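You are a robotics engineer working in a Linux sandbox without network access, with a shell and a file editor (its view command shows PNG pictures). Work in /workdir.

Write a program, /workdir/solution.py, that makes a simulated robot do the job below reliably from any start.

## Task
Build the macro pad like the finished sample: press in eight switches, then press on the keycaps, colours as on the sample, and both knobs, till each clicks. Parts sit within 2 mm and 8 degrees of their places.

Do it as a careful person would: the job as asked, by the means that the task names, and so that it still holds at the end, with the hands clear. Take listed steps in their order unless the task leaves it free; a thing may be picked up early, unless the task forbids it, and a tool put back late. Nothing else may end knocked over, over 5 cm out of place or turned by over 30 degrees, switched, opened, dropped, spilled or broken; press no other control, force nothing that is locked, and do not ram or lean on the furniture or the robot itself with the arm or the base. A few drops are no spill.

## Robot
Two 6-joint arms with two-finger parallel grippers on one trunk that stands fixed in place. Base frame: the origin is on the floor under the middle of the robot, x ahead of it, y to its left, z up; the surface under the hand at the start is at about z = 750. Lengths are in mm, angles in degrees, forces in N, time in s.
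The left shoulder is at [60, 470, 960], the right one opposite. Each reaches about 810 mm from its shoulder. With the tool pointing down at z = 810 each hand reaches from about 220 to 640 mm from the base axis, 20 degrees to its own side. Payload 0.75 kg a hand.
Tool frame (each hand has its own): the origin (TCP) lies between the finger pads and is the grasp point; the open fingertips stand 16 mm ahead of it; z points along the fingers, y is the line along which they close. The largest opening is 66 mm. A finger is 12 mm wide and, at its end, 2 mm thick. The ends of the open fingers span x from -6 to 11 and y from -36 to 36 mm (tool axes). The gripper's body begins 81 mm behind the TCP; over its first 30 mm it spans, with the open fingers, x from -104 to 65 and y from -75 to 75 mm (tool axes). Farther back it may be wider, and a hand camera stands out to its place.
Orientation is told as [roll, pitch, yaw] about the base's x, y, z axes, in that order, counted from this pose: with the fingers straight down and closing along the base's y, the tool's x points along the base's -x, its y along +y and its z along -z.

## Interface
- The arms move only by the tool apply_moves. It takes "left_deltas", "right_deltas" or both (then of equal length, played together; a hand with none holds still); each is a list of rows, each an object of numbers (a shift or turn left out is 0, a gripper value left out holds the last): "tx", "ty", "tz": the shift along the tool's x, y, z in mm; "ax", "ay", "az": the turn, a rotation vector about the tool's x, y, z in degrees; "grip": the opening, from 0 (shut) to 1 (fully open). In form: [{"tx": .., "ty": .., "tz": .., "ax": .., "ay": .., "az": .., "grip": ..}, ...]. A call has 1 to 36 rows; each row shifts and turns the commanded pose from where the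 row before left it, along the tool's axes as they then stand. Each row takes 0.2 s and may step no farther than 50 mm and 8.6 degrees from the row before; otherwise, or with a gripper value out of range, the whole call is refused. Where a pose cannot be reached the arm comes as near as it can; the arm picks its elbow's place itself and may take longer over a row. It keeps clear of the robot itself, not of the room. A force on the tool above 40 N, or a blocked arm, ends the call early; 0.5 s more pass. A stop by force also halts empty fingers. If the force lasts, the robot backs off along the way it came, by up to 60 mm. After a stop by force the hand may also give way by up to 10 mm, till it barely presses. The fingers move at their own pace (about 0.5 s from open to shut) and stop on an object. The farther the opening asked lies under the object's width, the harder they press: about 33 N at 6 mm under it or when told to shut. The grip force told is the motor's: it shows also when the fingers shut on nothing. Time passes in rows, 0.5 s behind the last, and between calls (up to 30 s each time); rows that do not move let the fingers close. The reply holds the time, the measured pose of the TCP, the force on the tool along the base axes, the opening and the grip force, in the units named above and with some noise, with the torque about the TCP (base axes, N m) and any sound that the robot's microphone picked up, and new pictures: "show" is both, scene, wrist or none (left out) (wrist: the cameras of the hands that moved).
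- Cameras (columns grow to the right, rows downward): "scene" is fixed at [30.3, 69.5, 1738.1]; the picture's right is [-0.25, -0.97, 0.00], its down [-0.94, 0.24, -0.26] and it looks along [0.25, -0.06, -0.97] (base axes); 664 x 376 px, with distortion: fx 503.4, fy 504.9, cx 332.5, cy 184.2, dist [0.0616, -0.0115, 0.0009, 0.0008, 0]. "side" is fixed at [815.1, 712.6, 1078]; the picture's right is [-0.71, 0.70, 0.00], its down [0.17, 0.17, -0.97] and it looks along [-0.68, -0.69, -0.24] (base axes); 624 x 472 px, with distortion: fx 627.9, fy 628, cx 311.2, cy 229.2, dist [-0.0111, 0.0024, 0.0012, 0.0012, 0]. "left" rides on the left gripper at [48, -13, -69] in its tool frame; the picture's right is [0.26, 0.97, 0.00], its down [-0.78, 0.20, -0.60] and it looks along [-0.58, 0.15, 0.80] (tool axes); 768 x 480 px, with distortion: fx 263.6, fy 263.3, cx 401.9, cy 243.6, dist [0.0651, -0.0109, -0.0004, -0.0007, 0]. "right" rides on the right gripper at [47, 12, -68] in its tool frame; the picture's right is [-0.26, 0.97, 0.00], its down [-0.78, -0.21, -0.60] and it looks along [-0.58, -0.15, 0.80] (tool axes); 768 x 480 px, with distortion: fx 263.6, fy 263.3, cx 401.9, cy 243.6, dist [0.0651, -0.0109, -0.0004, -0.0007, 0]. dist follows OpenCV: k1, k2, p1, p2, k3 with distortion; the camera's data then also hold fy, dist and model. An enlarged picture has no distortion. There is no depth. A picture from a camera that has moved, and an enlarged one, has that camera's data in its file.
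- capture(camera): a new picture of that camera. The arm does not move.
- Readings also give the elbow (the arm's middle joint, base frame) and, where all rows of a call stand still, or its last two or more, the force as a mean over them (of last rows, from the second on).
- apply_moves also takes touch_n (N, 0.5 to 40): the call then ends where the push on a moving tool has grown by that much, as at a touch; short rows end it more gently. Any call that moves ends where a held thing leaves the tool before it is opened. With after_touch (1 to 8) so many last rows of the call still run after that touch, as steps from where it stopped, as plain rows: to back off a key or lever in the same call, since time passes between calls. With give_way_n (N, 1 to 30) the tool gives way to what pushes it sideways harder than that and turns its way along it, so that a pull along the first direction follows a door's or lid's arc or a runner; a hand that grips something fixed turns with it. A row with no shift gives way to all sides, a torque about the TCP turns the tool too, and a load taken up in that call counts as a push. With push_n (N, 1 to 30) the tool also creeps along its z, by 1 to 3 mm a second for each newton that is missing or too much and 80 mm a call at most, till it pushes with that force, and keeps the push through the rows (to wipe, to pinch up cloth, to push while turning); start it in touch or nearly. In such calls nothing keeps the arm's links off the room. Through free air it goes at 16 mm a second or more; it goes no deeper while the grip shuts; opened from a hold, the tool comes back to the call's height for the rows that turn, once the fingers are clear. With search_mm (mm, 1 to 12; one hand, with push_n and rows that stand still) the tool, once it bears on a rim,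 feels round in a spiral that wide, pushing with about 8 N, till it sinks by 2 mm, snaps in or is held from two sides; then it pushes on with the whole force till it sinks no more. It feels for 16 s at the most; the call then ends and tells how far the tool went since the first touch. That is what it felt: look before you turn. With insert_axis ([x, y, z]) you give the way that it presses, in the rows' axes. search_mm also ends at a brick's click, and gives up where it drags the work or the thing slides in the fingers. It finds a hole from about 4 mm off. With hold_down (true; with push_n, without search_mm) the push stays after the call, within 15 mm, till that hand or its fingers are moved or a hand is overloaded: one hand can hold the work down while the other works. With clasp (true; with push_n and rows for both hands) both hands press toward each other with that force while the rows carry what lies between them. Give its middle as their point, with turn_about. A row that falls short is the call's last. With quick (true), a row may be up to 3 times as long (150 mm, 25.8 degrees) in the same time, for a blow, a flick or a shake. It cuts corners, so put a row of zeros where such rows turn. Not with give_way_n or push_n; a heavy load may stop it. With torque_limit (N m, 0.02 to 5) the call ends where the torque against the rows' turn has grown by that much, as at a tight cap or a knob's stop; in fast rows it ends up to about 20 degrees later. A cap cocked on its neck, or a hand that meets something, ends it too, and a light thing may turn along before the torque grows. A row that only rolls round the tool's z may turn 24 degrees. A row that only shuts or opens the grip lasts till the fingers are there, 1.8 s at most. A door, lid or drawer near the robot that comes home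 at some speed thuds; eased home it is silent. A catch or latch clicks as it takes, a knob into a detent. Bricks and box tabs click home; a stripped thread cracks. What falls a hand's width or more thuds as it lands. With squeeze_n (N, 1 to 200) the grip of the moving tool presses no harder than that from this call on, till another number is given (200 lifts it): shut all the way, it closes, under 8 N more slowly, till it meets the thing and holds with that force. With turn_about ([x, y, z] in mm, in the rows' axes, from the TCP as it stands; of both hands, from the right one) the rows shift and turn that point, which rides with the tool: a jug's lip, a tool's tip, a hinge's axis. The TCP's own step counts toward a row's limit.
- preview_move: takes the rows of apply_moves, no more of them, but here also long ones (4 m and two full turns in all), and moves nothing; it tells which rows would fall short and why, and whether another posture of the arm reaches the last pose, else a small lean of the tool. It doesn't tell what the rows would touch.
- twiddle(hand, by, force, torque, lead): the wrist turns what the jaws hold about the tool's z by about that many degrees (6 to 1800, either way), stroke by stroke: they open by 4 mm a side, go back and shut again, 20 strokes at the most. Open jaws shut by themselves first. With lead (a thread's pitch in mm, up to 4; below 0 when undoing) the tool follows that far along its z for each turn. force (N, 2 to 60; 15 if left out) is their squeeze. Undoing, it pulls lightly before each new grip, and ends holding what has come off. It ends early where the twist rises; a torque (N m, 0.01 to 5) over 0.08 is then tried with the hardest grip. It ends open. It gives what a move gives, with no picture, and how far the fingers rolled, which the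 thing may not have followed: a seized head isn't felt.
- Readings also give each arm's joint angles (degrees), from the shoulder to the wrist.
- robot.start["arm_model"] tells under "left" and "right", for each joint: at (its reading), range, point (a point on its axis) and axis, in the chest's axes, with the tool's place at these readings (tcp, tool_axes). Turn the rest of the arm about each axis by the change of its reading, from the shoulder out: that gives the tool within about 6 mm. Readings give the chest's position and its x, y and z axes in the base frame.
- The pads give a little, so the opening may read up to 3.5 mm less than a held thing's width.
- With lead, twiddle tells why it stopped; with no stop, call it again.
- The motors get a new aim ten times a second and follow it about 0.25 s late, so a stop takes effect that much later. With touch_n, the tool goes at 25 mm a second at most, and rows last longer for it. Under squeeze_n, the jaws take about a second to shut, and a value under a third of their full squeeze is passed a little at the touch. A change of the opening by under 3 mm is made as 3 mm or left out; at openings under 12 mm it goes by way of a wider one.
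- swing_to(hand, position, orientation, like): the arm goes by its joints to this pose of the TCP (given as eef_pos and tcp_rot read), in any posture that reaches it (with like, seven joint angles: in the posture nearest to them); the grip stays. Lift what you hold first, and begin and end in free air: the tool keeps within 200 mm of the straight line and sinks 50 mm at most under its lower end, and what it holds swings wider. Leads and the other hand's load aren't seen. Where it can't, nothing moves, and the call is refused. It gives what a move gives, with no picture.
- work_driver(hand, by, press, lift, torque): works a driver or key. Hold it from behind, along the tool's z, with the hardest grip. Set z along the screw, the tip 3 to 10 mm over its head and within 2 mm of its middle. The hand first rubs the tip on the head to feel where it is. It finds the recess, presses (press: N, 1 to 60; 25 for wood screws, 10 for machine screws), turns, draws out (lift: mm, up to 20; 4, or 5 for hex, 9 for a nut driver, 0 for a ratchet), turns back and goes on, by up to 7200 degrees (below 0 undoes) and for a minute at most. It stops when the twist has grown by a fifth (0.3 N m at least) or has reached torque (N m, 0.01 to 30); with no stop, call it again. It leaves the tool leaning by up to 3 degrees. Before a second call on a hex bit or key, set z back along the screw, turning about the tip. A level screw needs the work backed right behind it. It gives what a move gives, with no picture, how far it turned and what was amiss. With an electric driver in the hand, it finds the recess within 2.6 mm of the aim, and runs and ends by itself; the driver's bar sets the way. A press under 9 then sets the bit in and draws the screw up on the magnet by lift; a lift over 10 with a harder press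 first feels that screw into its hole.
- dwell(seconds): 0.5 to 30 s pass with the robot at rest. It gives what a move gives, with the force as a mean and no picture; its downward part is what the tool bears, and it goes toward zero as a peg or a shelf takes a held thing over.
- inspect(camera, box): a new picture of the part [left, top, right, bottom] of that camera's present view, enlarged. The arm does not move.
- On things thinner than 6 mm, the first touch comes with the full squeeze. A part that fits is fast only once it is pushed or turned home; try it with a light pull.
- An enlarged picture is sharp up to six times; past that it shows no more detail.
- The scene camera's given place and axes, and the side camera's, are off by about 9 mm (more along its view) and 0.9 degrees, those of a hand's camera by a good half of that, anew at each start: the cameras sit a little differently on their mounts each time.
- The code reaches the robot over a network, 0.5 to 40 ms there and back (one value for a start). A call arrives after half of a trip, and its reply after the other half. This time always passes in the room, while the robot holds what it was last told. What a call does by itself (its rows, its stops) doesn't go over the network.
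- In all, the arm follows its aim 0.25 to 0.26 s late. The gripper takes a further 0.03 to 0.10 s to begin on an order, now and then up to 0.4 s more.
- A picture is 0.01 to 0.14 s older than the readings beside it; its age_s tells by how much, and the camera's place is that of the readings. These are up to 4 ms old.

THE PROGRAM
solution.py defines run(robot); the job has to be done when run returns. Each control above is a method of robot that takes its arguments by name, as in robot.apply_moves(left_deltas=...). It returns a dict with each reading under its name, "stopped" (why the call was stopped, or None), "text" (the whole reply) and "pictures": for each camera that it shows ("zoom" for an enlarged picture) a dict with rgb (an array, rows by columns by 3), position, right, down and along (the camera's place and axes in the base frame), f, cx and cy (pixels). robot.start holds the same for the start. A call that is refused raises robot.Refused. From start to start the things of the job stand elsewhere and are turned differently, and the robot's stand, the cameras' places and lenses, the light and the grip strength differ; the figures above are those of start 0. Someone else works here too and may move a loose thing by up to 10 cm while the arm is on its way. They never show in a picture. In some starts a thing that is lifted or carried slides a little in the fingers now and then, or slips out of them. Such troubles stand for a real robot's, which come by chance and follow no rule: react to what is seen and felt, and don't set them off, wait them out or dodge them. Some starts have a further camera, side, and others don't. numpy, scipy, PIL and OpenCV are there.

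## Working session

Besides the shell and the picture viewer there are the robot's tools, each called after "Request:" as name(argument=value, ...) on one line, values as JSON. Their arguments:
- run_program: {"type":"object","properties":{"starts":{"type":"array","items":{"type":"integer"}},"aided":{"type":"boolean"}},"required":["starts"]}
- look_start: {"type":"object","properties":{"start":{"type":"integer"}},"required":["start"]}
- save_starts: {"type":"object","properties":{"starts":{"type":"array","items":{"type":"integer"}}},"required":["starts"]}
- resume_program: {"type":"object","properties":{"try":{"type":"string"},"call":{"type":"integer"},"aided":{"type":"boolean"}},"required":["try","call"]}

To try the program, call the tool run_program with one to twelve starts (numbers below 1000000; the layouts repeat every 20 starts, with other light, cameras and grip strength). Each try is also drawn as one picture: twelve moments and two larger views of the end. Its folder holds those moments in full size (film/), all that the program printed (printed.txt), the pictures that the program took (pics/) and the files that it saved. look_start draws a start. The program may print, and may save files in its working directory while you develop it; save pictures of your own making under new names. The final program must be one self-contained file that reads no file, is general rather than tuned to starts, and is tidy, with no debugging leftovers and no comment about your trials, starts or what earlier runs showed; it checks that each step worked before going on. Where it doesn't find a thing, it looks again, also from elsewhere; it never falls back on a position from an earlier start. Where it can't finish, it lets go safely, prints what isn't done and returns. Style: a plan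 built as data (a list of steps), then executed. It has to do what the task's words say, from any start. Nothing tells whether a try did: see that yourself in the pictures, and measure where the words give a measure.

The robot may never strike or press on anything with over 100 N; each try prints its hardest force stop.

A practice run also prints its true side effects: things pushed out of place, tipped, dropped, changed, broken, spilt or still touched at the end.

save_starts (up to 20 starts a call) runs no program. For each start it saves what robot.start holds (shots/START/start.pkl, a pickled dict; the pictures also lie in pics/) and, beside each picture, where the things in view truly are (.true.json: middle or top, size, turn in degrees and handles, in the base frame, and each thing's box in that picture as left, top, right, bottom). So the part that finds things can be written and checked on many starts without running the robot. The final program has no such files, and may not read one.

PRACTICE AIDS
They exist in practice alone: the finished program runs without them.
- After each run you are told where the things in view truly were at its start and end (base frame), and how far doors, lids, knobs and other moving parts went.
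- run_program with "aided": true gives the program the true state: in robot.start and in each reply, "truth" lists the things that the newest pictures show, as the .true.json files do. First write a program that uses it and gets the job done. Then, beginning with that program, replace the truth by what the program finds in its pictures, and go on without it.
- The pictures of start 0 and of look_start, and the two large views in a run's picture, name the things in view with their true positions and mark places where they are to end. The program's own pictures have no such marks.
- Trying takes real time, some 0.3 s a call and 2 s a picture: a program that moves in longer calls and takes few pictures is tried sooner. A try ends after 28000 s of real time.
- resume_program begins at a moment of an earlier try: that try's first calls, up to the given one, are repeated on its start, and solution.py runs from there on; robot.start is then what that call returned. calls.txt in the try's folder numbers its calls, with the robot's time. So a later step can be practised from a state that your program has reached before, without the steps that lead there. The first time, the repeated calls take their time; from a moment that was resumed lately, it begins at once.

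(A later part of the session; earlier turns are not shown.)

```bash
cd /workdir; wc -l src/*.py; ls runs | tail -20; cat dev/lg.sh; cat dev/exp11.py; cat dev/trace.py; cat dev/dbg.py
```

```text
   109 src/10_base.py
   175 src/20_shapes.py
   172 src/30_fit.py
   222 src/35_find.py
   218 src/40_chain.py
   307 src/50_arm.py
   120 src/60_grasp.py
   374 src/70_bench.py
   422 src/80_job.py
  2119 total
031_start50
031_start52
031_start53
031_start54
032_start61
032_start66
033_start56
033_start57
033_start58
033_start59
033_start60
033_start62
033_start70
033_start72
033_start74
033_start81
034_start0
034_start13
034_start2
034_start7
#!/bin/bash
# summary of a run's logs
for d in runs/$1*; do echo "=== $d"; grep -v "snap \|^     \|^scan\|^    [a-z]\|resync\|^   held\|^INSERT\|^PRESS\|^PICK\|^PUT\|^spots\|heard: snap'\] None\|^colours" $d/log.txt | cut -c1-${2:-170} | tail -${3:-30}; done

# ---- dev: drop some parts on purpose
CAP_T=3500; CAP_R=30
_rng=np.random.default_rng(5); _dropped=set()
_DROP={'switch 2','switch 5','switch 7','cap 2','cap 4','cap 7','knob 1','knob 2'}
_ins=Job.insert
def _insert(s,seat):
    if str(seat) in _DROP and str(seat) not in _dropped:
        _dropped.add(str(seat)); L=s.load.arm
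        rng=np.random.default_rng(int(abs(L.q[0])*1000))
        goal=L.posture(shifted(s.seat_goal(seat),40*UP)@inv(s.load.pose))
        q=L.q+rng.uniform(0.1,0.9)*(goal-L.q)
        L.travel(L.raised(q,LOW),LOW)
        print('DROPPING',seat,L.tool[:3,3].round())
        T=L.tool
        try: L.go(pose(T[:3,3],T[:3,:3]@rot([0,rng.uniform(5,35),0])))
        except Unreachable: pass
        L.set_grip(30); L.set_grip(0)
        raise Trouble('dropped on purpose')
    return _ins(s,seat)
Job.insert=_insert

# ---- dev tracing
import functools,traceback
_J=[None]; _T=[0.0]; _F={}
CAP_T=2200; CAP_R=14
class Capped(Exception): pass
def now(): return _T[0]
def fmt(T): return f'{T[:3,3].round(1)} yaw {yaw_of(T):.0f} tilt {angle(T[:3,2],UP):.0f}'
def wrap_(cls,name,before=None,after=None):
    old=cls.__dict__[name]; static=isinstance(old,staticmethod); fn=old.__func__ if static else old
    @functools.wraps(fn)
    def new(*a,**k):
        if before: before(*a,**k)
        r=fn(*a,**k)
        if after: after(r,*a,**k)
        return r
    setattr(cls,name,staticmethod(new) if static else new)
wrap_(Job,'__init__',after=lambda r,s,robot:_J.__setitem__(0,s))
_calls=[0]
def _call(reply,s,control,**k):
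    _calls[0]+=1
    if 't' in reply: _T[0]=reply['t']
    if s.side+'_ft_force' in reply: _F[s.side]=np.array(reply[s.side+'_ft_force'])
    e=[l for l in reply['text'].split('\n') if l.startswith('heard')]
    if e or reply['stopped']: print('   !!',now(),e,reply['stopped'],s.tool[:3,3].round())
    if now()>CAP_T: raise Capped()
wrap_(Arm,'call',after=_call)
wrap_(Arm,'resync',before=lambda s:print('   resync',s.side,now(),sys._getframe(3).f_code.co_name))
def _cal(r,s,arm,*a): print('calibrated',arm.side,'t',now(),'n',len(arm.chain.sightings),'misfit',round(arm.chain.misfit,1),arm.chain.errors[:12])
wrap_(Bench,'calibrate_arm',after=_cal)
wrap_(Bench,'calibrate',after=lambda r,s:print('pads',{k.name:fmt(v) for k,v in s.pads.items()},'frame',gap(pose(),s.arms[0].chain.frame)))
wrap_(Bench,'read_colours',after=lambda r,s,pad:print('colours',r.round(2).tolist()))
def _srch(r,s,seats):
    if len(seats)>1:
        print('search done t',now(),'lacking',[str(x) for x in s.lacking(seats)])
        for p in s.loose: print('   ',p.shape.name,fmt(p.pose),'m %.2f'%p.margin,p.colour if p.shape is CAP else '')
wrap_(Bench,'search',after=_srch)
wrap_(Bench,'scan',before=lambda s,c,d,t,th:print('scan',np.round(c),d,t,th,'t',now(),'loose',len(s.loose)))
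_ident=identify
def identify(view,point,floor,blockers,astray=(),*a,**k):
    sh,f=_ident(view,point,floor,blockers,astray,*a,**k)
    if astray or _J[0].bench.filled: snap(view,[(sh,f.pose)],f'id {sh.name} {f.score:.2f} v{f.visible:.2f} {f.pose[:3,3].round()} t{angle(f.pose[:3,2],UP):.0f}',blockers,more=f'at {np.round(point)} fl {floor}')
    return sh,f
_spots=spots
def spots(view,centre,half,*a):
    r=_spots(view,centre,half,*a)
    if a: snap(view,[(KNOB,flat_pose(p-KNOB.centre)) for p,m in r[:14]],'spots',more=str(np.round(centre)))
    return r
def _see(r,s,arm,shape,guesses,blockers=(),*a,**k):
    v,f=r; who=sys._getframe(2).f_code.co_name
    snap(v,[(shape,f.pose)],f'{who} {shape.name} {f.score:.2f} v{f.visible:.2f}',arm.fingers+list(blockers),keep=margin(shape,f)<0 or not stands(f.pose),more=f'{fmt(f.pose)} moved {gap(guesses[0],f.pose).round(1)} t {now()}')
wrap_(Bench,'see',after=_see)
_learn=Chain.learn
def learn(s,q,view,shape,fit,mark):
    b=_J[0].bench
    _learn(s,q,view,shape,fit,mark)
    if b.colours is not None and len(b.colours): snap(view,[(shape,fit.pose)],f'{shape.name} {fit.score:.2f} v{fit.visible:.2f}',b.mounted(),keep=fit.score<.45,more=f'{fmt(fit.pose)} moved {gap(b.pads[CASE],fit.pose).round(2)} sd {np.sqrt(np.diag(fit.spread)).round(2)}')
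    else: snap(view,[(shape,fit.pose)],f'cal {shape.name} {fit.score:.2f} v{fit.visible:.2f}',keep=False,more=f'{fmt(fit.pose)} misfit {s.misfit:.1f}')
Chain.learn=learn
wrap_(Bench,'find_pad_again',before=lambda s,arm,shape,*a:(snap(arm.look(),[(shape,s.pads[shape])],'LOST PAD')),after=lambda r,s,arm,shape,*a:print('FOUND PAD',fmt(s.pads[shape])))
wrap_(Job,'pick',before=lambda s,p,r:print(f'PICK {p.shape.name} {fmt(p.pose)} by {r.arm.side} lean {r.lean} yaw {yaw_of(r.start):.0f} strain {r.strain:.1f} t {now()} call {_calls[0]}'),after=lambda _,s,p,r:print('   held',s.load.arm.opening,(s.load.pose[:3,3]-inv(hold(p.shape,r.lean))[:3,3]).round(1),'t',now()))
wrap_(Job,'set_down',before=lambda s,T:print('PUT',T[:3,3].round(),'lean %.0f'%angle(T[:3,2],-UP),'part',fmt(T@s.load.pose),'t',now()))
_tr=[0]
def _rec(s):
    _tr[0]+=1; print('RECOVER t',now(),'call',_calls[0],[(a.tool[:3,3].round(),a.opening) for a in s.bench.arms])
    if _tr[0]>CAP_R: raise Capped()
wrap_(Job,'recover',before=_rec)
_seat=[None]
wrap_(Job,'insert',before=lambda s,seat:(_seat.__setitem__(0,seat),print('INSERT',seat,'t',now())))
wrap_(Job,'press',before=lambda s,seat:(_seat.__setitem__(0,seat),print('PRESS',seat,'t',now())))
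def _low(r,s,point,level,force=0,steps=2):
    who=sys._getframe(2).f_code.co_name; p=apply(s.tool,point)
    if who=='sink': return
    if who!='set_down': p=apply(inv(_seat[0].pose(_J[0].bench.pads[CASE])),p)
    print(f'     F{force} at {p[0]:.2f} {p[1]:.2f} {p[2]:.2f} f {_F[s.side]} op {s.opening}')
wrap_(Arm,'lower',after=_low)
_t=[0]
wrap_(Arm,'sink',before=lambda s,*a:_t.__setitem__(0,_calls[0]),after=lambda r,s,point,level:print(f'     sank {apply(s.tool,point)[2]-level:.2f} in {_calls[0]-_t[0]}'))
def _lu(r,s,point,spot,height,slacks):
    p=apply(s.tool,point); print(f'     lined miss {(p+(p[2]-spot[2])*s.drop(point)-spot)[:2].round(2)} h {p[2]-spot[2]:.1f} tries {(now()-_t[0])/1.7:.1f} stretch {s.chain.stretch(s.tool):.0f} tilt {angle(s.tool[:3,2],-UP):.0f} lag {(s.lag-USUAL_LAG)[:,:3].round(1).tolist()}')
wrap_(Arm,'line_up',before=lambda s,*a:_t.__setitem__(0,now()),after=_lu)
wrap_(Bench,'free_spots',after=lambda r,s,*a:print('spots',[(round(float(w),1),p[:2].round().tolist()) for w,p in r]))
_run=run
def run(robot):
    try: _run(robot)
    except Capped: print('CAPPED')
    except Exception: print(traceback.format_exc()); raise
    print('END t',now(),'calls',_calls[0],'clicks',_J[0].bench.clicks)


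# ---- dev layer
import sys,pickle,time
sys.stdout=open('log.txt','w',buffering=1)
np.set_printoptions(suppress=True,linewidth=220,precision=2)
_N=[0]
def snap(view,items,txt='',blockers=(),keep=True,more=''):
    im=view.rgb[...,::-1].copy()
    for k,(shape,T) in enumerate(items):
        rows=shape.samples(T,view.eye); P=apply(T,rows[:,:3]); P=P[~view.covered(P,[b for b in blockers if b[1] is not T])]
        for u in view.project(P):
            if abs(u).max()<5000: cv2.circle(im,(int(u[0]*16),int(u[1]*16)),15,[(0,255,0),(255,0,255),(255,255,0)][k%3],-1,cv2.LINE_AA,4)
    _N[0]+=1; txt=f'{_N[0]} '+txt
    cv2.putText(im,txt,(3,18),0,.6,(0,0,0),3);cv2.putText(im,txt,(3,18),0,.6,(255,255,0))
    cv2.imwrite(f's{_N[0]:03d}.jpg',im)
    if keep: pickle.dump(dict(pic=dict(rgb=view.rgb,f=view.f,cx=view.centre[0],cy=view.centre[1]),camera=view.camera,items=[(s.name,T) for s,T in items],blockers=[(s.name,T) for s,T in blockers],txt=txt),open(f's{_N[0]:03d}.pkl','wb'))
    print('  snap',txt,more)
def extra(reply):
    return ' | '.join(l for l in reply['text'].split('\n') if not l.startswith(('left','right','chest','t:')))
```

```bash
cd /workdir; cat src/80_job.py
```

```text
# ---------------------------------------------------------------- doing the job

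HANDOVER = 7.0  # the strain that it is worth to spare a part the way by the other hand
TOO_AWKWARD = 60.0
MIDDLE = np.array([330.0, 0.0, DESK])  # where both hands reach
NUDGES = [(0, 0), (0, 0), (0.9, 0), (-0.9, 0), (0, 0.8), (0, -0.8)]  # of the aim, for each try at a seat
PRESSES = (3, 6, 9, 12, 16, 20, 25, 30)


@dataclass
class Load:
    """A part in a hand."""
    arm: Arm
    part: Part
    pose: np.ndarray  # in the tool's frame
    origin: np.ndarray  # the tool's pose when it took the part

    def blockers(self):
        return [(self.part.shape, self.arm.tool @ self.pose)]

    @property
    def foot(self):
        """The middle of the part's underside, in the tool's frame."""
        return self.pose[:3, 3]

    @property
    def held(self):
        width = HANDLING[self.part.shape].width
        return width - 3.5 < self.arm.opening < width + 2


class Job:
    def __init__(self, robot):
        self.bench = Bench(robot)
        self.load = None
        self.heard = 0  # the clicks that came before the last part was brought to its seat
        self.silent = []  # the seats whose parts sit flush without having clicked

    # ------------------------------------------------ the steps of the plan

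    def calibrate(self):
        self.bench.calibrate()

    def read_sample(self):
        self.bench.colours = self.bench.read_colours(SAMPLE)

    def find_parts(self):
        self.bench.search(ALL_SEATS)

    def mount(self, seat):
        """Bring a part to the seat and press it till it clicks."""
        if seat not in self.bench.filled:
            self.pick(*self.fetch(seat))
            self.insert(seat)
        if not self.clicked:
            self.press(seat)
        self.heard = self.bench.clicks

    def compare(self):
        """See that the pad looks like the sample."""
        unlike = np.linalg.norm(self.bench.read_colours(CASE) - self.bench.colours, axis=1) > SAME_COLOUR
        if unlike.any():
            raise Trouble(f"caps {(np.flatnonzero(unlike) + 1).tolist()} don't look like the sample's")

    def withdraw(self):
        for arm in self.bench.arms:
            arm.park()

    def recover(self):
        self.put_back()
        self.bench.check_pads()

    def put_back(self):
        """Lift the hands clear, and put back what is held."""
        for arm in self.bench.arms:
            arm.rise()
        load = self.load
        if load and load.held:
            self.set_down(load.origin)
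        elif load:
            here, back = load.arm.tool[:3, 3], gap(load.arm.tool, load.origin)[:3]
            self.bench.lose(load.part, here + min(0.5 * norm(back), 60) * unit(back))
            self.load = None

    # ------------------------------------------------ getting a part into the hand

    def fetch(self, seat):
        """Choose a part and a route to the seat. First clear the pads, and set a part upright or hand it over."""
        bench, shape = self.bench, seat.shape
        for _ in range(8):
            bench.search([seat])
            parts = [part for part in bench.loose if bench.suits(part, seat)]
            if not parts:
                raise Lost(f"no part was found for {seat}")
            strays = [part for part in bench.loose if bench.floor(part.centre) > DESK and part.setbacks < 4]
            parts = strays or [part for part in parts if part.setbacks < 3] or parts
            ready = [part for part in parts if is_plumb(part.pose) and bench.suits(part, seat)]
            if not ready:
                self.tip_over(min(parts, key=lambda part: part.setbacks))
                continue
            around = [(SAMPLE, bench.pads[SAMPLE]), *bench.mounted()]
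            ends = ways(bench.arms, shape, seat.turns(bench.pads[CASE]), NARROW, around)
            offers = []
            for part in ready:
                starts = ways(bench.arms, shape, part.sides(), WIDE, bench.obstacles(part))
                direct = best_route(starts, ends, 2)
                detour = easiest(starts) + 2 * easiest(ends) + HANDOVER * 3 ** part.handovers
                offers.append((min(direct.strain, detour) + 5 * part.setbacks, part, direct, detour, starts))
            total, part, direct, detour, starts = min(offers, key=lambda offer: offer[0])
            part.setbacks += 1
            if not np.isfinite(total):
                raise Unreachable(f"no hand can bring a part to {seat}")
            if direct.strain <= detour:
                return part, direct
            self.hand_over(part, starts, ends)
        raise Trouble(f"no part could be made ready for {seat}")

    def hand_over(self, part, starts, ends):
        """Stand a part where it can be taken with the grasp that its seat calls for."""
        bench, shape = self.bench, part.shape
        arm = bench.use(min(starts, key=lambda key: starts[key][0])[0])
        offers = []
        for worry, spot in bench.free_spots(arm, MIDDLE, bench.arms):
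            for yaw in [0] if shape is KNOB else [0, 30, 60]:
                there = ways(bench.arms, shape, all_sides(shape, flat_pose(spot, yaw)), WIDE, bench.obstacles(part))
                route = best_route(starts, there)
                offers.append((worry + route.strain + best_route(there, ends, 2).strain, route))
        total, route = min(offers, key=lambda offer: offer[0], default=(np.inf, None))
        part.handovers += 1
        if not np.isfinite(total):
            raise Unreachable(f"there is no place to hand a {shape.name} over")
        self.pick(part, route)
        self.set_down(route.end @ hold(shape, route.lean))
        part.setbacks = 0

    def tip_over(self, part):
        """Move a part to a bare place. One that has fallen is turned a quarter on the way, by the hand's lean."""
        bench, shape = self.bench, part.shape
        opening, obstacles, offers = HANDLING[shape].width + WIDE, bench.obstacles(part), []
        for arm, start, (lean, then) in itertools.product(bench.arms, all_sides(shape, part.pose), TIPPING_LEANS):
            after = hold(shape, then) @ inv(start @ hold(shape, lean)) @ part.pose
            if lean == then or after[2, 2] > part.pose[2, 2] + 0.3 and not stands(part.pose):
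                effort = strain(arm, start @ hold(shape, lean), opening, obstacles) + 40 * (lean == then)
                effort += 60 * abs(part.pose[:3, 2] @ start[:3, 1])  # jaws that close across its tilt hold it badly
                offers.append((effort, Route(effort, arm, lean, start, None), then))
        offers = sorted((offer for offer in offers if np.isfinite(offer[0])), key=lambda offer: offer[0])
        part.setbacks += 1
        if not offers:
            raise Unreachable(f"no hand can take the stray {shape.name}")
        _, route, then = offers[min(part.setbacks, len(offers)) - 1]
        near = np.clip(part.centre, MIDDLE - [0, 150, 0], MIDDLE + [60, 350, 0])
        ends = [(worry, flat_pose(spot + 3 * UP, yaw) @ hold(shape, then)) for worry, spot
                in bench.free_spots(bench.use(route.arm), near, [route.arm]) for yaw in range(0, 360, 30)]
        total, end = min(((worry + strain(route.arm, T, opening, obstacles), T) for worry, T in ends),
                         key=lambda offer: offer[0], default=(np.inf, None))
        if not np.isfinite(total):
            raise Unreachable(f"there is no place to tip a {shape.name} over")
        self.pick(part, route)
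        self.set_down(end)
        part.setbacks = 0

    def confirm(self, arm, part):
        """See from close by that the part is still there, and that it is what it seemed."""
        shape, before = part.shape, part.pose
        if beyond_pad(self.bench.pads[CASE], part.centre) < 0 and not self.bench.see_case(arm):
            raise Lost("the case has been moved")
        guesses = [before, *tilted(shape, before, 18, 6)]
        if shape is KNOB:
            guesses.append(before @ pose(2 * shape.centre, rot([180, 0, 0])))
        view, fit = self.bench.see(arm, shape, guesses, reach=7, depths=(-3, 0, 3) if shape is KNOB else (0,))
        lettered = part.setbacks < 2 and lettering(view, fit.pose) > 0.06  # a finger's shadow may look like a stroke
        other_cap = shape is CAP and (lettered or norm(hue(view, fit.pose) - part.colour) > 0.7)
        if margin(shape, fit) < -0.08 or other_cap:
            self.bench.lose(part, part.centre)
            raise Lost(f"the {shape.name} isn't where it was seen")
        part.pose = settled(shape, fit.pose)
        self.bench.vet(part)
        if angle(before[:3, 2], fit.pose[:3, 2]) > 40 or is_plumb(before) != is_plumb(fit.pose):
            raise Trouble(f"the {shape.name} lies another way than it seemed")

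    def grasp_pose(self, part, route):
        """The tool's pose for taking a part, with the fingertips clear of what it stands on."""
        T = grasp_frame(part.shape, part.pose, yaw_of(route.start)) @ hold(part.shape, route.lean)
        lowest = apply(T, finger_points(HANDLING[part.shape].width + WIDE))[:, 2].min()
        return shifted(T, max(0.0, self.bench.floor(part.centre) + 1.5 - lowest) * UP)

    def straddle(self, part, route):
        """Lower the open fingers around a part."""
        arm, shape, tip = route.arm, part.shape, fingertip(route.lean)
        arm.go(shifted(self.grasp_pose(part, route), 12 * UP), fine=True)
        for attempt in range(5):
            _, fit = self.bench.see(arm, shape, [part.pose])
            if margin(shape, fit) < -0.2:
                self.bench.lose(part, part.centre)
                raise Lost(f"the {shape.name} isn't seen between the fingers")
            part.pose = settled(shape, fit.pose)
            self.bench.vet(part)
            grasp = self.grasp_pose(part, route)
            miss = apply(grasp, tip) - apply(arm.tool, tip)
            if norm(miss[:2]) < 1.8 + 0.3 * attempt and abs(miss[2] - 0.2) < 1.0 + 0.2 * attempt:
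                return
            if attempt:
                arm.lift(10)
            self.descend(arm, grasp, tip, 0, 1.2)
            arm.sink(tip, apply(grasp, tip)[2])
        raise Blocked(f"the fingers don't get down around the {shape.name}")

    def pick(self, part, route):
        arm, shape = self.bench.use(route.arm), part.shape
        arm.travel(arm.posture(shifted(self.grasp_pose(part, route), 30 * UP)), HIGH, grip=HANDLING[shape].width + WIDE)
        self.confirm(arm, part)
        part.tried = route.start[:3, 1]
        self.straddle(part, route)
        if not is_plumb(part.pose) or self.bench.floor(part.centre) > DESK:  # it may not give way to the first finger
            arm.set_grip(0, squeeze_n=8)
        arm.set_grip(0, squeeze_n=SQUEEZE)
        squared = grasp_frame(shape, part.pose, yaw_of(route.start))
        held = inv(arm.tool) @ (squared if is_plumb(part.pose) else part.pose)
        load = Load(arm, part, shifted(held, [0, -apply(held, shape.centre)[1], 0]), arm.tool)
        if not load.held:
            arm.set_grip(HANDLING[shape].width + WIDE)
            raise Trouble(f"the fingers didn't close on the {shape.name}'s sides")
        self.load, part.setbacks, part.tried = load, 1, UP
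        self.bench.loose.remove(part)

    def see_load(self):
        """Measure how the part sits in the fingers."""
        load, shape = self.load, self.load.part.shape
        middle = load.arm.tool @ load.pose @ pose(shape.centre)
        for turns, reach in (((0,), 2.0), ((0, -15, 15, -30, 30), 6.0)):
            guesses = [middle @ pose(0, rot([0, turn, 0])) @ pose(-shape.centre) for turn in turns]
            _, fit = self.bench.see(load.arm, shape, guesses, reach=reach, depths=(0,) if reach < 3 else (-3, 0, 3))
            if fit.score > SURE[shape] - 0.08:
                break
        if fit.score < SURE[shape] - 0.2 or not load.held:
            raise Lost(f"the {shape.name} isn't seen in the fingers")
        load.pose = inv(load.arm.tool) @ fit.pose

    def let_go(self):
        """Take the weight off the part, open the fingers a little, and rise."""
        arm = self.load.arm
        arm.send([arm.aim_for(arm.q, 0)])
        opening, self.load = arm.opening, None
        arm.set_grip(opening + NARROW)
        arm.lift(30)

    def set_down(self, T):
        """Lower the tool through the pose T until its part touches down, and let the part go."""
        load, arm, part = self.load, self.load.arm, self.load.part
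        points = np.vstack([apply(load.pose, part.shape.corners), finger_points(arm.opening)])
        lowest = points[apply(T, points)[:, 2].argmin()]
        floor = self.bench.floor(apply(T, lowest))
        T = shifted(T, (floor - apply(T, lowest)[2]) * UP)
        arm.travel(arm.posture(shifted(T, 25 * UP)), LOW)
        arm.go(shifted(T, 8 * UP), fine=True)
        arm.lower(lowest, floor - 1, 2, 4)
        self.bench.leave(part, arm.tool @ load.pose, is_plumb(arm.tool @ load.pose))
        self.let_go()

    # ------------------------------------------------ getting it home

    @property
    def clicked(self):
        return self.bench.clicks > self.heard

    def seat_goal(self, seat):
        """The turn of the seat that suits the way the part is held, a little tilted if the reach demands it."""
        load, options = self.load, []
        now = load.arm.tool @ load.pose
        for square, tilt in itertools.product(seat.turns(self.bench.pads[CASE]), (0, -3, 3)):
            P = square @ pose(0, rot(tilt * load.pose[1, :3]))
            effort = strain(load.arm, P @ inv(load.pose), load.arm.opening, []) + 3 * abs(tilt)
            options.append((effort + angle(P[:3, 0], now[:3, 0]) / 40, P))
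        effort, goal = min(options, key=lambda way: way[0])
        if effort > TOO_AWKWARD:
            raise Unreachable(f"{seat} can't be reached with the part held like this")
        tips = apply(inv(self.bench.pads[CASE]) @ goal @ inv(load.pose), finger_points(load.arm.opening))
        if tips[:, 2].min() + HANDLING[seat.shape].entered < 1:
            raise Trouble("the part sits too deep in the fingers")
        return goal

    def insert(self, seat):
        """Lower the held part into its seat, and let it go only once it has gone in."""
        load, arm, rim = self.load, self.load.arm, HANDLING[seat.shape].rim
        hovering, self.heard = False, self.bench.clicks
        for nudge in NUDGES:
            if not hovering:
                arm.travel(arm.posture(shifted(self.seat_goal(seat), (rim + 30) * UP) @ inv(load.pose)), LOW)
            self.see_load()
            hovering = self.bench.see_case(arm, load.blockers)
            if hovering:
                goal = self.seat_goal(seat) @ pose([*nudge, 0])
                try:
                    self.descend(arm, goal @ inv(load.pose), load.foot, rim - 0.5, 0.55)
                except Blocked:
                    self.bench.leads.append(goal[:3, 3])
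                    raise
                if self.push_in(goal):
                    self.bench.filled[seat] = load.part
                    self.let_go()
                    return
                arm.lift(12)
        raise Trouble(f"the part doesn't go into {seat}")

    @staticmethod
    def descend(arm, T, point, height, slack):
        """Hover just over the tool's pose T, so that on lowering its point passes that high over where it is at T."""
        spot = apply(T, point) + height * UP
        drop = arm.drop(point)
        arm.go(shifted(T, height * UP - 3.5 * drop), fine=True)
        arm.line_up(point, spot, 3.5, slack * np.r_[1, np.linspace(1, 3, 11)])

    def push_in(self, goal):
        """Lower the held part and lean on it; returns whether it can be let go. A cap has to click for that."""
        load, arm, handling = self.load, self.load.arm, HANDLING[self.load.part.shape]

        def height():
            return apply(arm.tool, load.foot)[2] - goal[2, 3]

        with contextlib.suppress(Trouble):
            arm.lower(load.foot, goal[2, 3] + handling.rim - 2.5, 0, 3)
            arm.lower(load.foot, goal[2, 3] + height() - 1.5, 3)
            if load.part.shape is KNOB and height() < handling.entered:
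                arm.go(shifted(goal, UP) @ inv(load.pose), pace=3)
            for force in handling.pushes:
                if self.clicked or force > 9 and height() > handling.entered:
                    break
                arm.lower(load.foot, np.inf, force)
        if self.clicked:
            return True
        felt = apply(inv(goal) @ arm.tool, load.foot)
        self.see_load()
        seen = inv(goal) @ arm.tool @ load.pose
        highest = handling.entered - 1.5 * (abs(felt[:2]).max() > 1.3)
        return load.part.shape is not CAP and is_plumb(seen) and max(felt[2], seen[2, 3] - 1.2) < highest

    def pressing_way(self, seat, turn):
        """The arm, the tool's turn and its tip for pressing a part; if it does, as the hand is now but for a turn."""
        bench = self.bench
        top = apply(seat.pose(bench.pads[CASE]), seat.shape.height * UP)
        around, offers = [(SAMPLE, bench.pads[SAMPLE]), *bench.mounted(seat)], []
        for arm, lean, yaw in itertools.product(bench.arms, LEANS, range(-180, 180, 30)):
            R, tip = tool_turn(yaw_of(arm.tool) + 180 + turn + yaw, lean), fingertip(lean)
            effort = strain(arm, pose(top - R @ tip, R), 0, around) + abs(lean) / 20
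            offers.append((effort + abs(yaw) / 60 + 3 * arm.parked, arm, R, tip))
        return min(offers, key=lambda offer: offer[0])[1:]

    def press(self, seat):
        """Press a part that rests in its seat home with the shut fingertips."""
        bench, shape = self.bench, seat.shape
        for turn, highest in ((0, 3.8), (0, 3.0), (90, 2.2), (-90, 2.2)):
            arm, R, tip = self.pressing_way(seat, turn)
            above = pose(apply(seat.pose(bench.pads[CASE]), (shape.height + 22) * UP) - R @ tip, R)
            offset = gap(bench.use(arm).tool, above)
            if norm(offset[:3]) > 15 or norm(offset[3:]) > 10:
                arm.travel(arm.posture(above), LOW, grip=HANDLING[shape].width + NARROW)
            if not bench.see_case(arm):
                raise Lost("the case has been moved")
            self.check_seated(arm, seat, highest)
            top = apply(seat.pose(bench.pads[CASE]), shape.height * UP)
            arm.go(pose(top + 16 * UP - R @ tip, R), grip=0, squeeze_n=10)
            self.descend(arm, pose(top - R @ tip, R), tip, 3.5, 1.0)
            with contextlib.suppress(Trouble):
                arm.lower(tip, top[2] + 1, 0, 3)
                for force in itertools.takewhile(lambda _: not self.clicked, PRESSES):
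                    arm.lower(tip, np.inf, force)
            arm.lift(30)
            if self.clicked:
                return
            arm.set_grip(HANDLING[shape].width + NARROW)
        self.silent.append(seat)

    def check_seated(self, arm, seat, highest):
        """A part that doesn't rest squarely in its seat counts as a loose one again."""
        bench, shape = self.bench, seat.shape
        rest = seat.pose(bench.pads[CASE])
        beside = [(other, T) for other, T in bench.mounted() if norm(gap(T, rest)[:2]) > 1]
        guesses = [shifted(rest, 1.5 * UP), shifted(rest, 5 * UP), *tilted(shape, shifted(rest, 3 * UP), 20, 8)]
        _, fit = bench.see(arm, shape, guesses, beside, 4)
        off = apply(inv(rest), fit.pose[:3, 3])
        if fit.score < SURE[shape] - 0.1 or norm(off[:2]) > 2 or off[2] > highest or angle(fit.pose[:3, 2], UP) > 14:
            bench.leave(bench.filled.pop(seat), fit.pose, margin(shape, fit) > 0.05)
            raise Trouble(f"the part doesn't sit in {seat}")


@dataclass
class Step:
    title: str
    action: object  # a method of Job
    arguments: tuple = ()
    tries: int = 3


PLAN = [Step("calibrate the hands", Job.calibrate),
        Step("read the sample's colours", Job.read_sample),
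        Step("find the parts", Job.find_parts),
        *[Step(f"press home {seat}", Job.mount, (seat,), 10) for seat in ALL_SEATS],
        Step("compare the pad with the sample", Job.compare)]
ENDING = [Step("put down what is held", Job.put_back), Step("take the hands away", Job.withdraw)]


def carry_out(job, step):
    """Try a step until it works; returns whether it did."""
    for attempt in range(step.tries):
        try:
            if attempt:
                job.recover()
            step.action(job, *step.arguments)
            return True
        except (Trouble, np.linalg.LinAlgError) as trouble:
            print(f"{step.title}: {trouble}")
    return False


def run(robot):
    job = Job(robot)
    left = list(itertools.dropwhile(lambda step: carry_out(job, step), PLAN))
    left += [step for step in ENDING if not carry_out(job, step)]
    undone = [f"hear {seat} click" for seat in job.silent] + [step.title for step in left]
    print("Not done: " + "; ".join(undone) if undone else "The macro pad is built.")
```

```bash
cd /workdir; cat src/70_bench.py
```

```text
# ---------------------------------------------------------------- knowing what lies where

# Views that teach an arm its errors: of the far pad (0) or the near one (1), from a distance, with turn and leans.
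CALIBRATION_VIEWS = [(0, 240, 0, 0, 0), (1, 200, -50, 0, 8), (1, 210, -10, 12, -8), (1, 185, 35, -10, 0),
                     (1, 190, 90, 0, 8)]
PAD_PLACES = [(x, y) for x in (420, 290, 550) for y in (60, -150, 260)]  # y counts toward the arm's own side
SURVEY = [(x, y) for row, y in enumerate((-270, 0, 270, 540)) for x in (625, 455, 285)[::(-1) ** row]]
SURVEY_ROUNDS = [((0, 0), 330, 15), ((-45, -130), 300, -20), ((85, 70), 300, 50)]  # shift, distance, turn
LEAD_VIEWS = [(0, 200, 15), (0, 300, -25), (60, 300, 50), (-60, 300, 15)]  # shift along x, distance, turn
SAME_COLOUR = 0.5
ALL_SEATS = [Seat(shape, index) for shape in (SWITCH, CAP, KNOB) for index in range(len(SEATS[shape]))]


@dataclass(eq=False)
class Part:
    shape: Shape
    pose: np.ndarray
    colour: np.ndarray
    margin: float
    handovers: int = 0
    setbacks: int = 0
    tried: np.ndarray = field(default_factory=lambda: UP)  # the line along which the jaws last closed in on it

    @property
    def centre(self):
        return apply(self.pose, self.shape.centre)

    def sides(self):
        """The frames to take it by. After a failure, every other try goes across the last one."""
        frames = all_sides(self.shape, self.pose)
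        return [T for T in frames if self.setbacks % 2 == 0 or abs(T[:3, 1] @ self.tried) < 0.8] or frames


def laid_flat(T):
    return flat_pose([*T[:2, 3], DESK + PLATE_HEIGHT], yaw_of(T))


def beyond_pad(pad, point):
    """How far a point lies outside a pad's outline, seen from above."""
    return (abs(apply(inv(pad), point)[..., :2]) - CASE_HALF).max(-1)


class Bench:
    """What is known about the things on the desk, and the ways to look for them."""

    def __init__(self, robot):
        self.arms = [Arm(robot, "left"), Arm(robot, "right")]
        self.pads = {}  # the poses of the case and of the sample
        self.colours = []  # of the sample's caps
        self.loose = []  # the parts that lie about
        self.filled = {}  # the part in each seat
        self.leads = []  # places where a part has got lost
        self.lost = []  # the parts that were given up, where they were last known to be
        self.doubts = []  # places where something like a part was seen
        self.ground = []  # places where things have stood, and so the desk is

    @property
    def clicks(self):
        return sum(arm.clicks for arm in self.arms)

    @property
    def vacant(self):
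        return [seat for seat in ALL_SEATS if seat not in self.filled]

    def mounted(self, but=None):
        return [(seat.shape, seat.pose(self.pads[CASE])) for seat in self.filled if seat != but]

    def obstacles(self, but=None):
        pads = [(PLATE, self.pads[CASE]), (SAMPLE, self.pads[SAMPLE])]
        return pads + self.mounted() + [(part.shape, part.pose) for part in self.loose if part is not but]

    def floor(self, point):
        """The height that something at this place stands on."""
        return DESK + PLATE_HEIGHT * any(beyond_pad(pad, point) < 0 for pad in self.pads.values())

    def use(self, arm):
        """Get the other arm out of the way."""
        for other in self.arms:
            if other is not arm:
                other.park()
        return arm

    def nearest_arm(self, point):
        """The arm that looks at a place best; the one at work if there is little to choose between them."""
        return self.use(min(self.arms, key=lambda arm: norm(point - arm.chain.shoulder) + 50 * arm.parked))

    def overlook(self, arm, point, distance, turn=15, **options):
        """Bring the camera over a place, with the picture's long side across the desk but for a turn."""
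        yaw = -arm.chain.heading(point) - turn * arm.outward
        arm.travel(arm.viewpoint(point, distance, yaw, -8), HIGH, **options)

    # ------------------------------------------------ the two pads

    def spot_pads(self, arm, centre, shapes, blockers):
        """The view, the shape and the fit of each pad that is seen from above a place."""
        try:
            self.overlook(arm, centre, 330)
        except Unreachable:
            return []
        found = []
        for guess in pad_guesses(arm.look(), centre):
            view = arm.look_at(CASE, guess, 1.5)
            try:
                fits = {shape: fit_pad(view, shape, [guess, guess @ flat_pose(0, 180)], blockers()) for shape in shapes}
            except Lost:
                continue
            shape = max(fits, key=lambda key: fits[key].score)
            if fits[shape].score > 0.48 and fits[shape].visible > 0.85:
                found.append((view, shape, fits[shape]))
        return sorted(found, key=lambda sighting: -sighting[2].score)

    def find_pads(self, arm, hints):
        marks = {}
        for centre in [*hints, *(np.array([x, y * arm.outward, DESK]) for x, y in PAD_PLACES)]:
            for view, shape, fit in self.spot_pads(arm, centre, (CASE, SAMPLE), lambda: arm.fingers):
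                if shape not in marks and all(beyond_pad(m.pose, fit.pose[:3, 3]) > 0 for m in marks.values()):
                    marks[shape] = Mark(laid_flat(fit.pose))
                    arm.chain.learn(arm.q, view, shape, fit, marks[shape])
                if len(marks) == 2:
                    return marks
        raise Lost("the case and the sample weren't both found")

    @staticmethod
    def study_pads(arm, marks):
        order = sorted(marks, key=lambda shape: -norm(marks[shape].pose[:3, 3] - arm.chain.shoulder))
        for which, distance, turn, lean, aside in CALIBRATION_VIEWS:
            shape, mark = order[which], marks[order[which]]
            try:
                q = arm.viewpoint(mark.pose[:3, 3], distance, turn * arm.outward, lean, aside)
            except Unreachable:
                continue
            arm.travel(q, HIGH, grip=20)
            view = arm.look_at(shape, mark.pose, 1.25)
            fit = fit_pad(view, shape, [mark.pose], arm.fingers)
            if fit.score > 0.4:
                arm.chain.learn(arm.q, view, shape, fit, mark)
        arm.chain.weed()

    def calibrate_arm(self, arm, hints=()):
        """Learn the errors of an arm's readings from the pads and from its own fingers; returns the pads' marks."""
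        self.use(arm).chain.forget()
        marks = self.find_pads(arm, hints)
        for _ in range(3):
            if len(arm.chain.sightings) < 7:
                self.study_pads(arm, marks)
        (fingers, tool), = arm.fingers
        view, info = arm.look(FINGERS_BOX), information(6, 0.4)
        fit = locate(view, fingers, tool, info, reach=9, tries=4)
        fit = refine(view, fingers, fit.pose, fit.pose, info)
        arm.chain.learn(arm.q, view, fingers, fit, None)
        if fit.score < 0.45 or len(arm.chain.sightings) < 8 or arm.chain.misfit > 8:
            raise Trouble(f"the {arm.side} hand's pictures don't agree with each other")
        return marks

    def calibrate(self):
        """Both arms in turn; then both take on the frame that lies halfway between their own."""
        left = self.calibrate_arm(self.arms[0])
        right = self.calibrate_arm(self.arms[1], [left[shape].pose[:3, 3] for shape in (SAMPLE, CASE)])
        middle = between(left[SAMPLE].pose, right[SAMPLE].pose, 0.5)
        for arm, marks in zip(self.arms, (left, right)):
            arm.chain.reframe(middle @ inv(marks[SAMPLE].pose))
        if norm(gap(left[CASE].pose, right[CASE].pose)[:3]) > 5:
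            raise Trouble("the two hands see the pads at different places")
        self.pads = {CASE: left[CASE].pose, SAMPLE: middle}
        self.ground = [point for pad in self.pads.values() for point in apply(pad, ring(CASE_HALF, 0, 0, steps=1))]

    def find_pad_again(self, arm, shape, held=lambda: []):
        """Look for a pad that isn't where it was."""
        other = self.pads[SAMPLE if shape is CASE else CASE]
        for shift in ((0, 0), (-90, 90), (90, 90), (0, -110)):
            centre = self.pads[shape][:3, 3] + [*shift, 0]
            model = furnished(self.filled) if shape is CASE else SAMPLE
            for _, _, fit in self.spot_pads(arm, centre, [model], lambda: arm.fingers + held()):
                if beyond_pad(other, fit.pose[:3, 3]) > 0:
                    self.pads[shape] = laid_flat(fit.pose)
                    return
        raise Lost(f"the {shape.name} wasn't found again")

    def check_pads(self):
        """See whether the pads have been moved, lest their parts be taken for loose ones."""
        for shape in self.pads:
            with contextlib.suppress(Lost):
                self.find_pad_again(self.nearest_arm(self.pads[CASE][:3, 3]), shape)

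    def see_case(self, arm, held=lambda: []):
        """Measure the case from where the hand is. If it has been moved, find it and return False."""
        view = arm.look_at(CASE, self.pads[CASE], 1.2)
        blockers = arm.fingers + held() + self.mounted()
        for reach in (4, 12):
            fit = locate(view, CASE, self.pads[CASE], information([4, 4, 1.5], [0.7, 0.7, 3]), blockers, reach, 4)
            fit = unslipped(view, CASE, fit, blockers)
            if fit.score > 0.38:
                arm.chain.learn(arm.q, view, CASE, fit, Mark(laid_flat(fit.pose)))
                self.pads[CASE] = arm.chain.camera(arm.q) @ inv(view.camera) @ fit.pose
                return True
        self.find_pad_again(arm, CASE, held)
        return False

    def read_colours(self, pad):
        """The hues of the caps on the sample, or on the finished case."""
        arm, seen = self.nearest_arm(self.pads[pad][:3, 3]), []
        for turn, lean in ((40, 0), (0, 10), (-40, -8), (70, 8), (-70, 0), (20, -16), (0, 0)):
            arm.travel(arm.viewpoint(self.pads[pad][:3, 3], 200, turn * arm.outward, lean), HIGH, grip=FULL_OPENING)
            view = arm.look_at(SAMPLE, self.pads[pad], 1.25)
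            fit = fit_pad(view, SAMPLE, [self.pads[pad]], arm.fingers)
            if fit.score < 0.42:
                self.find_pad_again(arm, pad)
                continue
            seen.append([hue_if_seen(view, fit.pose @ seat, arm.fingers) for seat in SEATS[CAP]])
            if np.isfinite(seen).sum(0).min() >= 3:
                return np.nanmedian(seen, axis=0)
        raise Lost(f"the caps on the {pad.name} weren't all seen")

    # ------------------------------------------------ the loose parts

    def suits(self, part, seat):
        if part.shape is not seat.shape:
            return False
        return seat.shape is not CAP or norm(part.colour - self.colours[seat.index]) < SAME_COLOUR

    def lacking(self, seats):
        """The seats that no trusty loose part is known for."""
        spare, without = [part for part in self.loose if part.setbacks < 3], []
        for seat in seats:
            part = next((part for part in spare if self.suits(part, seat)), None)
            if part:
                spare.remove(part)
            else:
                without.append(seat)
        return without

    def fixtures(self):
        """The shape and the middle of each part that is in place on either pad."""
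        fixed = self.mounted() + [(seat.shape, seat.pose(self.pads[SAMPLE])) for seat in ALL_SEATS]
        return [(shape, apply(T, shape.centre)) for shape, T in fixed]

    def belongs_to_pad(self, part):
        """Whether what was taken for a loose part is a mounted one, an empty socket or a pad's wall."""
        sockets = [seat.pose(self.pads[CASE])[:2, 3] for seat in self.vacant if seat.shape is SWITCH]
        return (any(norm(part.centre - at) < (11 if shape is part.shape else 5) for shape, at in self.fixtures())
                or part.pose[2, 2] < -0.6 and any(norm(part.centre[:2] - at) < 4 for at in sockets)
                or any(PLATE.hull.distance(apply(inv(pad), part.centre)) < (-4 if stands(part.pose) else 3)
                       for pad in self.pads.values()))

    def vet(self, part):
        """Make sure, from close by, that a part is free to be taken."""
        for seat in self.vacant:
            off = apply(inv(seat.pose(self.pads[CASE])), part.pose[:3, 3])
            if self.suits(part, seat) and is_plumb(part.pose) and norm(off[:2]) < 2.5 and abs(off[2]) < 3.5:
                self.loose.remove(part)
                self.filled[seat] = part
                raise Trouble(f"a part has dropped into {seat}")
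        aloft = apply(part.pose, part.shape.corners)[:, 2].min() > self.floor(part.centre) + 11
        if self.belongs_to_pad(part) or aloft and part.setbacks < 2:
            self.lose(part, part.centre)
            raise Lost(f"the {part.shape.name} doesn't seem to be a loose one")

    def examine(self, arm, point, astray):
        """Take a closer look at a spot, and add what is there to the loose parts if it is one."""
        view = arm.look(arm.box_around(point + box_corners((-25, 25), (-25, 25), (0,))))
        floor = self.floor(point)
        try:
            shape, fit = max((identify(view, point, level, arm.fingers, astray)
                              for level in [floor] + [floor + 10] * (floor > DESK)), key=lambda item: margin(*item))
        except Lost:
            return
        part = Part(shape, settled(shape, fit.pose), hue(view, fit.pose), margin(shape, fit))
        known = any(norm(part.centre - other.centre) < 11 for other in self.loose)
        if known or self.belongs_to_pad(part) or shape is CAP and lettering(view, fit.pose) > 0.045:
            return
        if part.margin > 0:
            part.setbacks = max([old.setbacks for old in self.lost if norm(old.centre - part.centre) < 10], default=0)
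            self.loose.append(part)
            self.ground.append(part.centre)
        elif part.margin > -0.2 and floor == DESK and all(norm(part.centre - at) > 12 for _, at in self.doubts):
            self.doubts.append((part.margin, part.centre))

    def spots_on_pads(self, view, centre, half):
        """Spots on the pads where no cap or knob is known to be."""
        tops = np.array([at[:2] for shape, at in self.fixtures() if shape is not SWITCH])
        return [point for point, _ in spots(view, centre, half, DESK + PLATE_HEIGHT + 9)
                if self.floor(point) > DESK and np.linalg.norm(tops - point[:2], axis=1).min() > 8]

    def scan(self, centre, distance, turn, thorough):
        """Examine what is new around a place; if thorough, look also for fallen parts and on the pads."""
        centre = np.r_[centre[:2], DESK + 10]
        arm = self.nearest_arm(centre)
        try:
            self.overlook(arm, centre, distance, turn, grip=FULL_OPENING)
        except Unreachable:
            return
        half = np.array([0.38, 0.56]) * distance
        view = arm.look(arm.box_around(centre + 0.85 * box_corners(*zip(-half, half), (0,))))
        points = [point for point, merit in spots(view, centre, half) if merit > (0.09 if thorough else 0.12)
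                  and all(beyond_pad(pad, point) > 3 for pad in self.pads.values())]
        for group in (points, self.spots_on_pads(view, centre, half) if thorough else []):
            for point in [p for p in group if all(norm((p - part.centre)[:2]) > 13 for part in self.loose)][:10]:
                astray = {seat.shape for seat in self.lacking(self.vacant)}
                if astray:
                    self.examine(arm, point, astray if thorough else ())

    def places_to_search(self):
        for count, (shift, distance, turn) in enumerate(SURVEY_ROUNDS):
            yield from ((np.add(place, shift), distance, turn, count > (not self.lost)) for place in SURVEY)
            doubts, self.doubts = sorted(self.doubts, key=lambda doubt: -doubt[0]), []
            yield from ((place, 180, -turn, True) for _, place in doubts[:6])

    def search(self, seats):
        """Look where parts have got lost, then all over the desk until there is a part for each of the seats."""
        while self.leads:
            lead = self.leads.pop()
            for shift, distance, turn in LEAD_VIEWS:
                if self.lacking(self.vacant):
                    self.scan(lead + [shift, 0, 0], distance, turn, True)
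        for place in self.places_to_search():
            if not self.lacking(seats):
                return
            self.scan(*place)
        for part in self.loose:
            part.setbacks %= 3

    def see(self, arm, shape, guesses, blockers=(), reach=3.0, depths=(0,)):
        """Measure a part close to the hand. It keeps the first guess's tilt unless the picture speaks against that."""
        view, blockers = arm.look_at(shape, guesses[0], 2.2), arm.fingers + list(blockers)
        free = fit_part(view, shape, guesses, blockers, reach, depths)
        kept = fit_part(view, shape, guesses[:1], blockers, reach, (-2, 0, 2), slack=(2, 0.3))
        fit = kept if kept.score > free.score - 0.02 else free
        fit.pose = shifted(fit.pose, HANDLING[shape].shrink * (apply(fit.pose, shape.centre) - view.eye))
        return view, fit

    def lose(self, part, place):
        """Forget where a part is, and note where to look for it."""
        if part in self.loose:
            self.loose.remove(part)
        self.lost.append(part)
        self.leads.append(np.array(place))

    def leave(self, part, T, sure):
        """Count a part among the loose ones again; if it isn't sure to be at the pose T, it is looked for there."""
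        part.pose = settled(part.shape, T)
        if sure:
            self.loose.append(part)
        else:
            self.lose(part, part.centre)

    def free_spots(self, arm, near, users):
        """Bare places on the desk around a point that suit the arms that are to use them, the best first."""
        centre = np.r_[near[:2], DESK]
        self.overlook(arm, centre, 300)
        view = arm.look(arm.box_around(centre + box_corners((-110, 110), (-150, 150), (0,))))
        top = Map(view, centre, (130, 160), 1.0)

        def away(point):
            return np.linalg.norm((top.points - point)[..., :2], axis=-1)

        outline = ConvexHull(np.array(self.ground)[:, :2]).equations
        outside = (top.points[..., :2] @ outline[:, :2].T + outline[:, 2]).max(-1)
        room = np.min([beyond_pad(pad, top.points) - 12 for pad in self.pads.values()]
                      + [away(part.centre) - 8 for part in self.loose], axis=0)
        far = np.max([away(user.chain.shoulder) for user in users], axis=0)
        worries = [(roughness(top, 17) / 0.045) ** 2, np.minimum(roughness(top, 25) / 0.03 - 1, 1.7),
                   (oddness(top, 17) - 0.07) / 0.035, (outside + 5) / 5, (40 - room) / 12, (far - 530) / 40,
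                   (STAND_FRONT + 80 - top.points[..., 0]) / 25, away(centre) / 300]
        worry = (np.maximum(worries, 0) ** 2).sum(0)
        cells = top.peaks((1 / (1 + worry)).astype(np.float32), 0.02, 14)
        return [(worry[cell], top.points[cell]) for cell in cells[:5]]


def furnished(seats):
    """The case with the parts in these seats, which hide some of its edges."""
    return Shape("case", CASE.solids + [Solid(apply(seat.pose(pose()), seat.shape.corners * 1.05)) for seat in seats],
                 CASE.creases)
```

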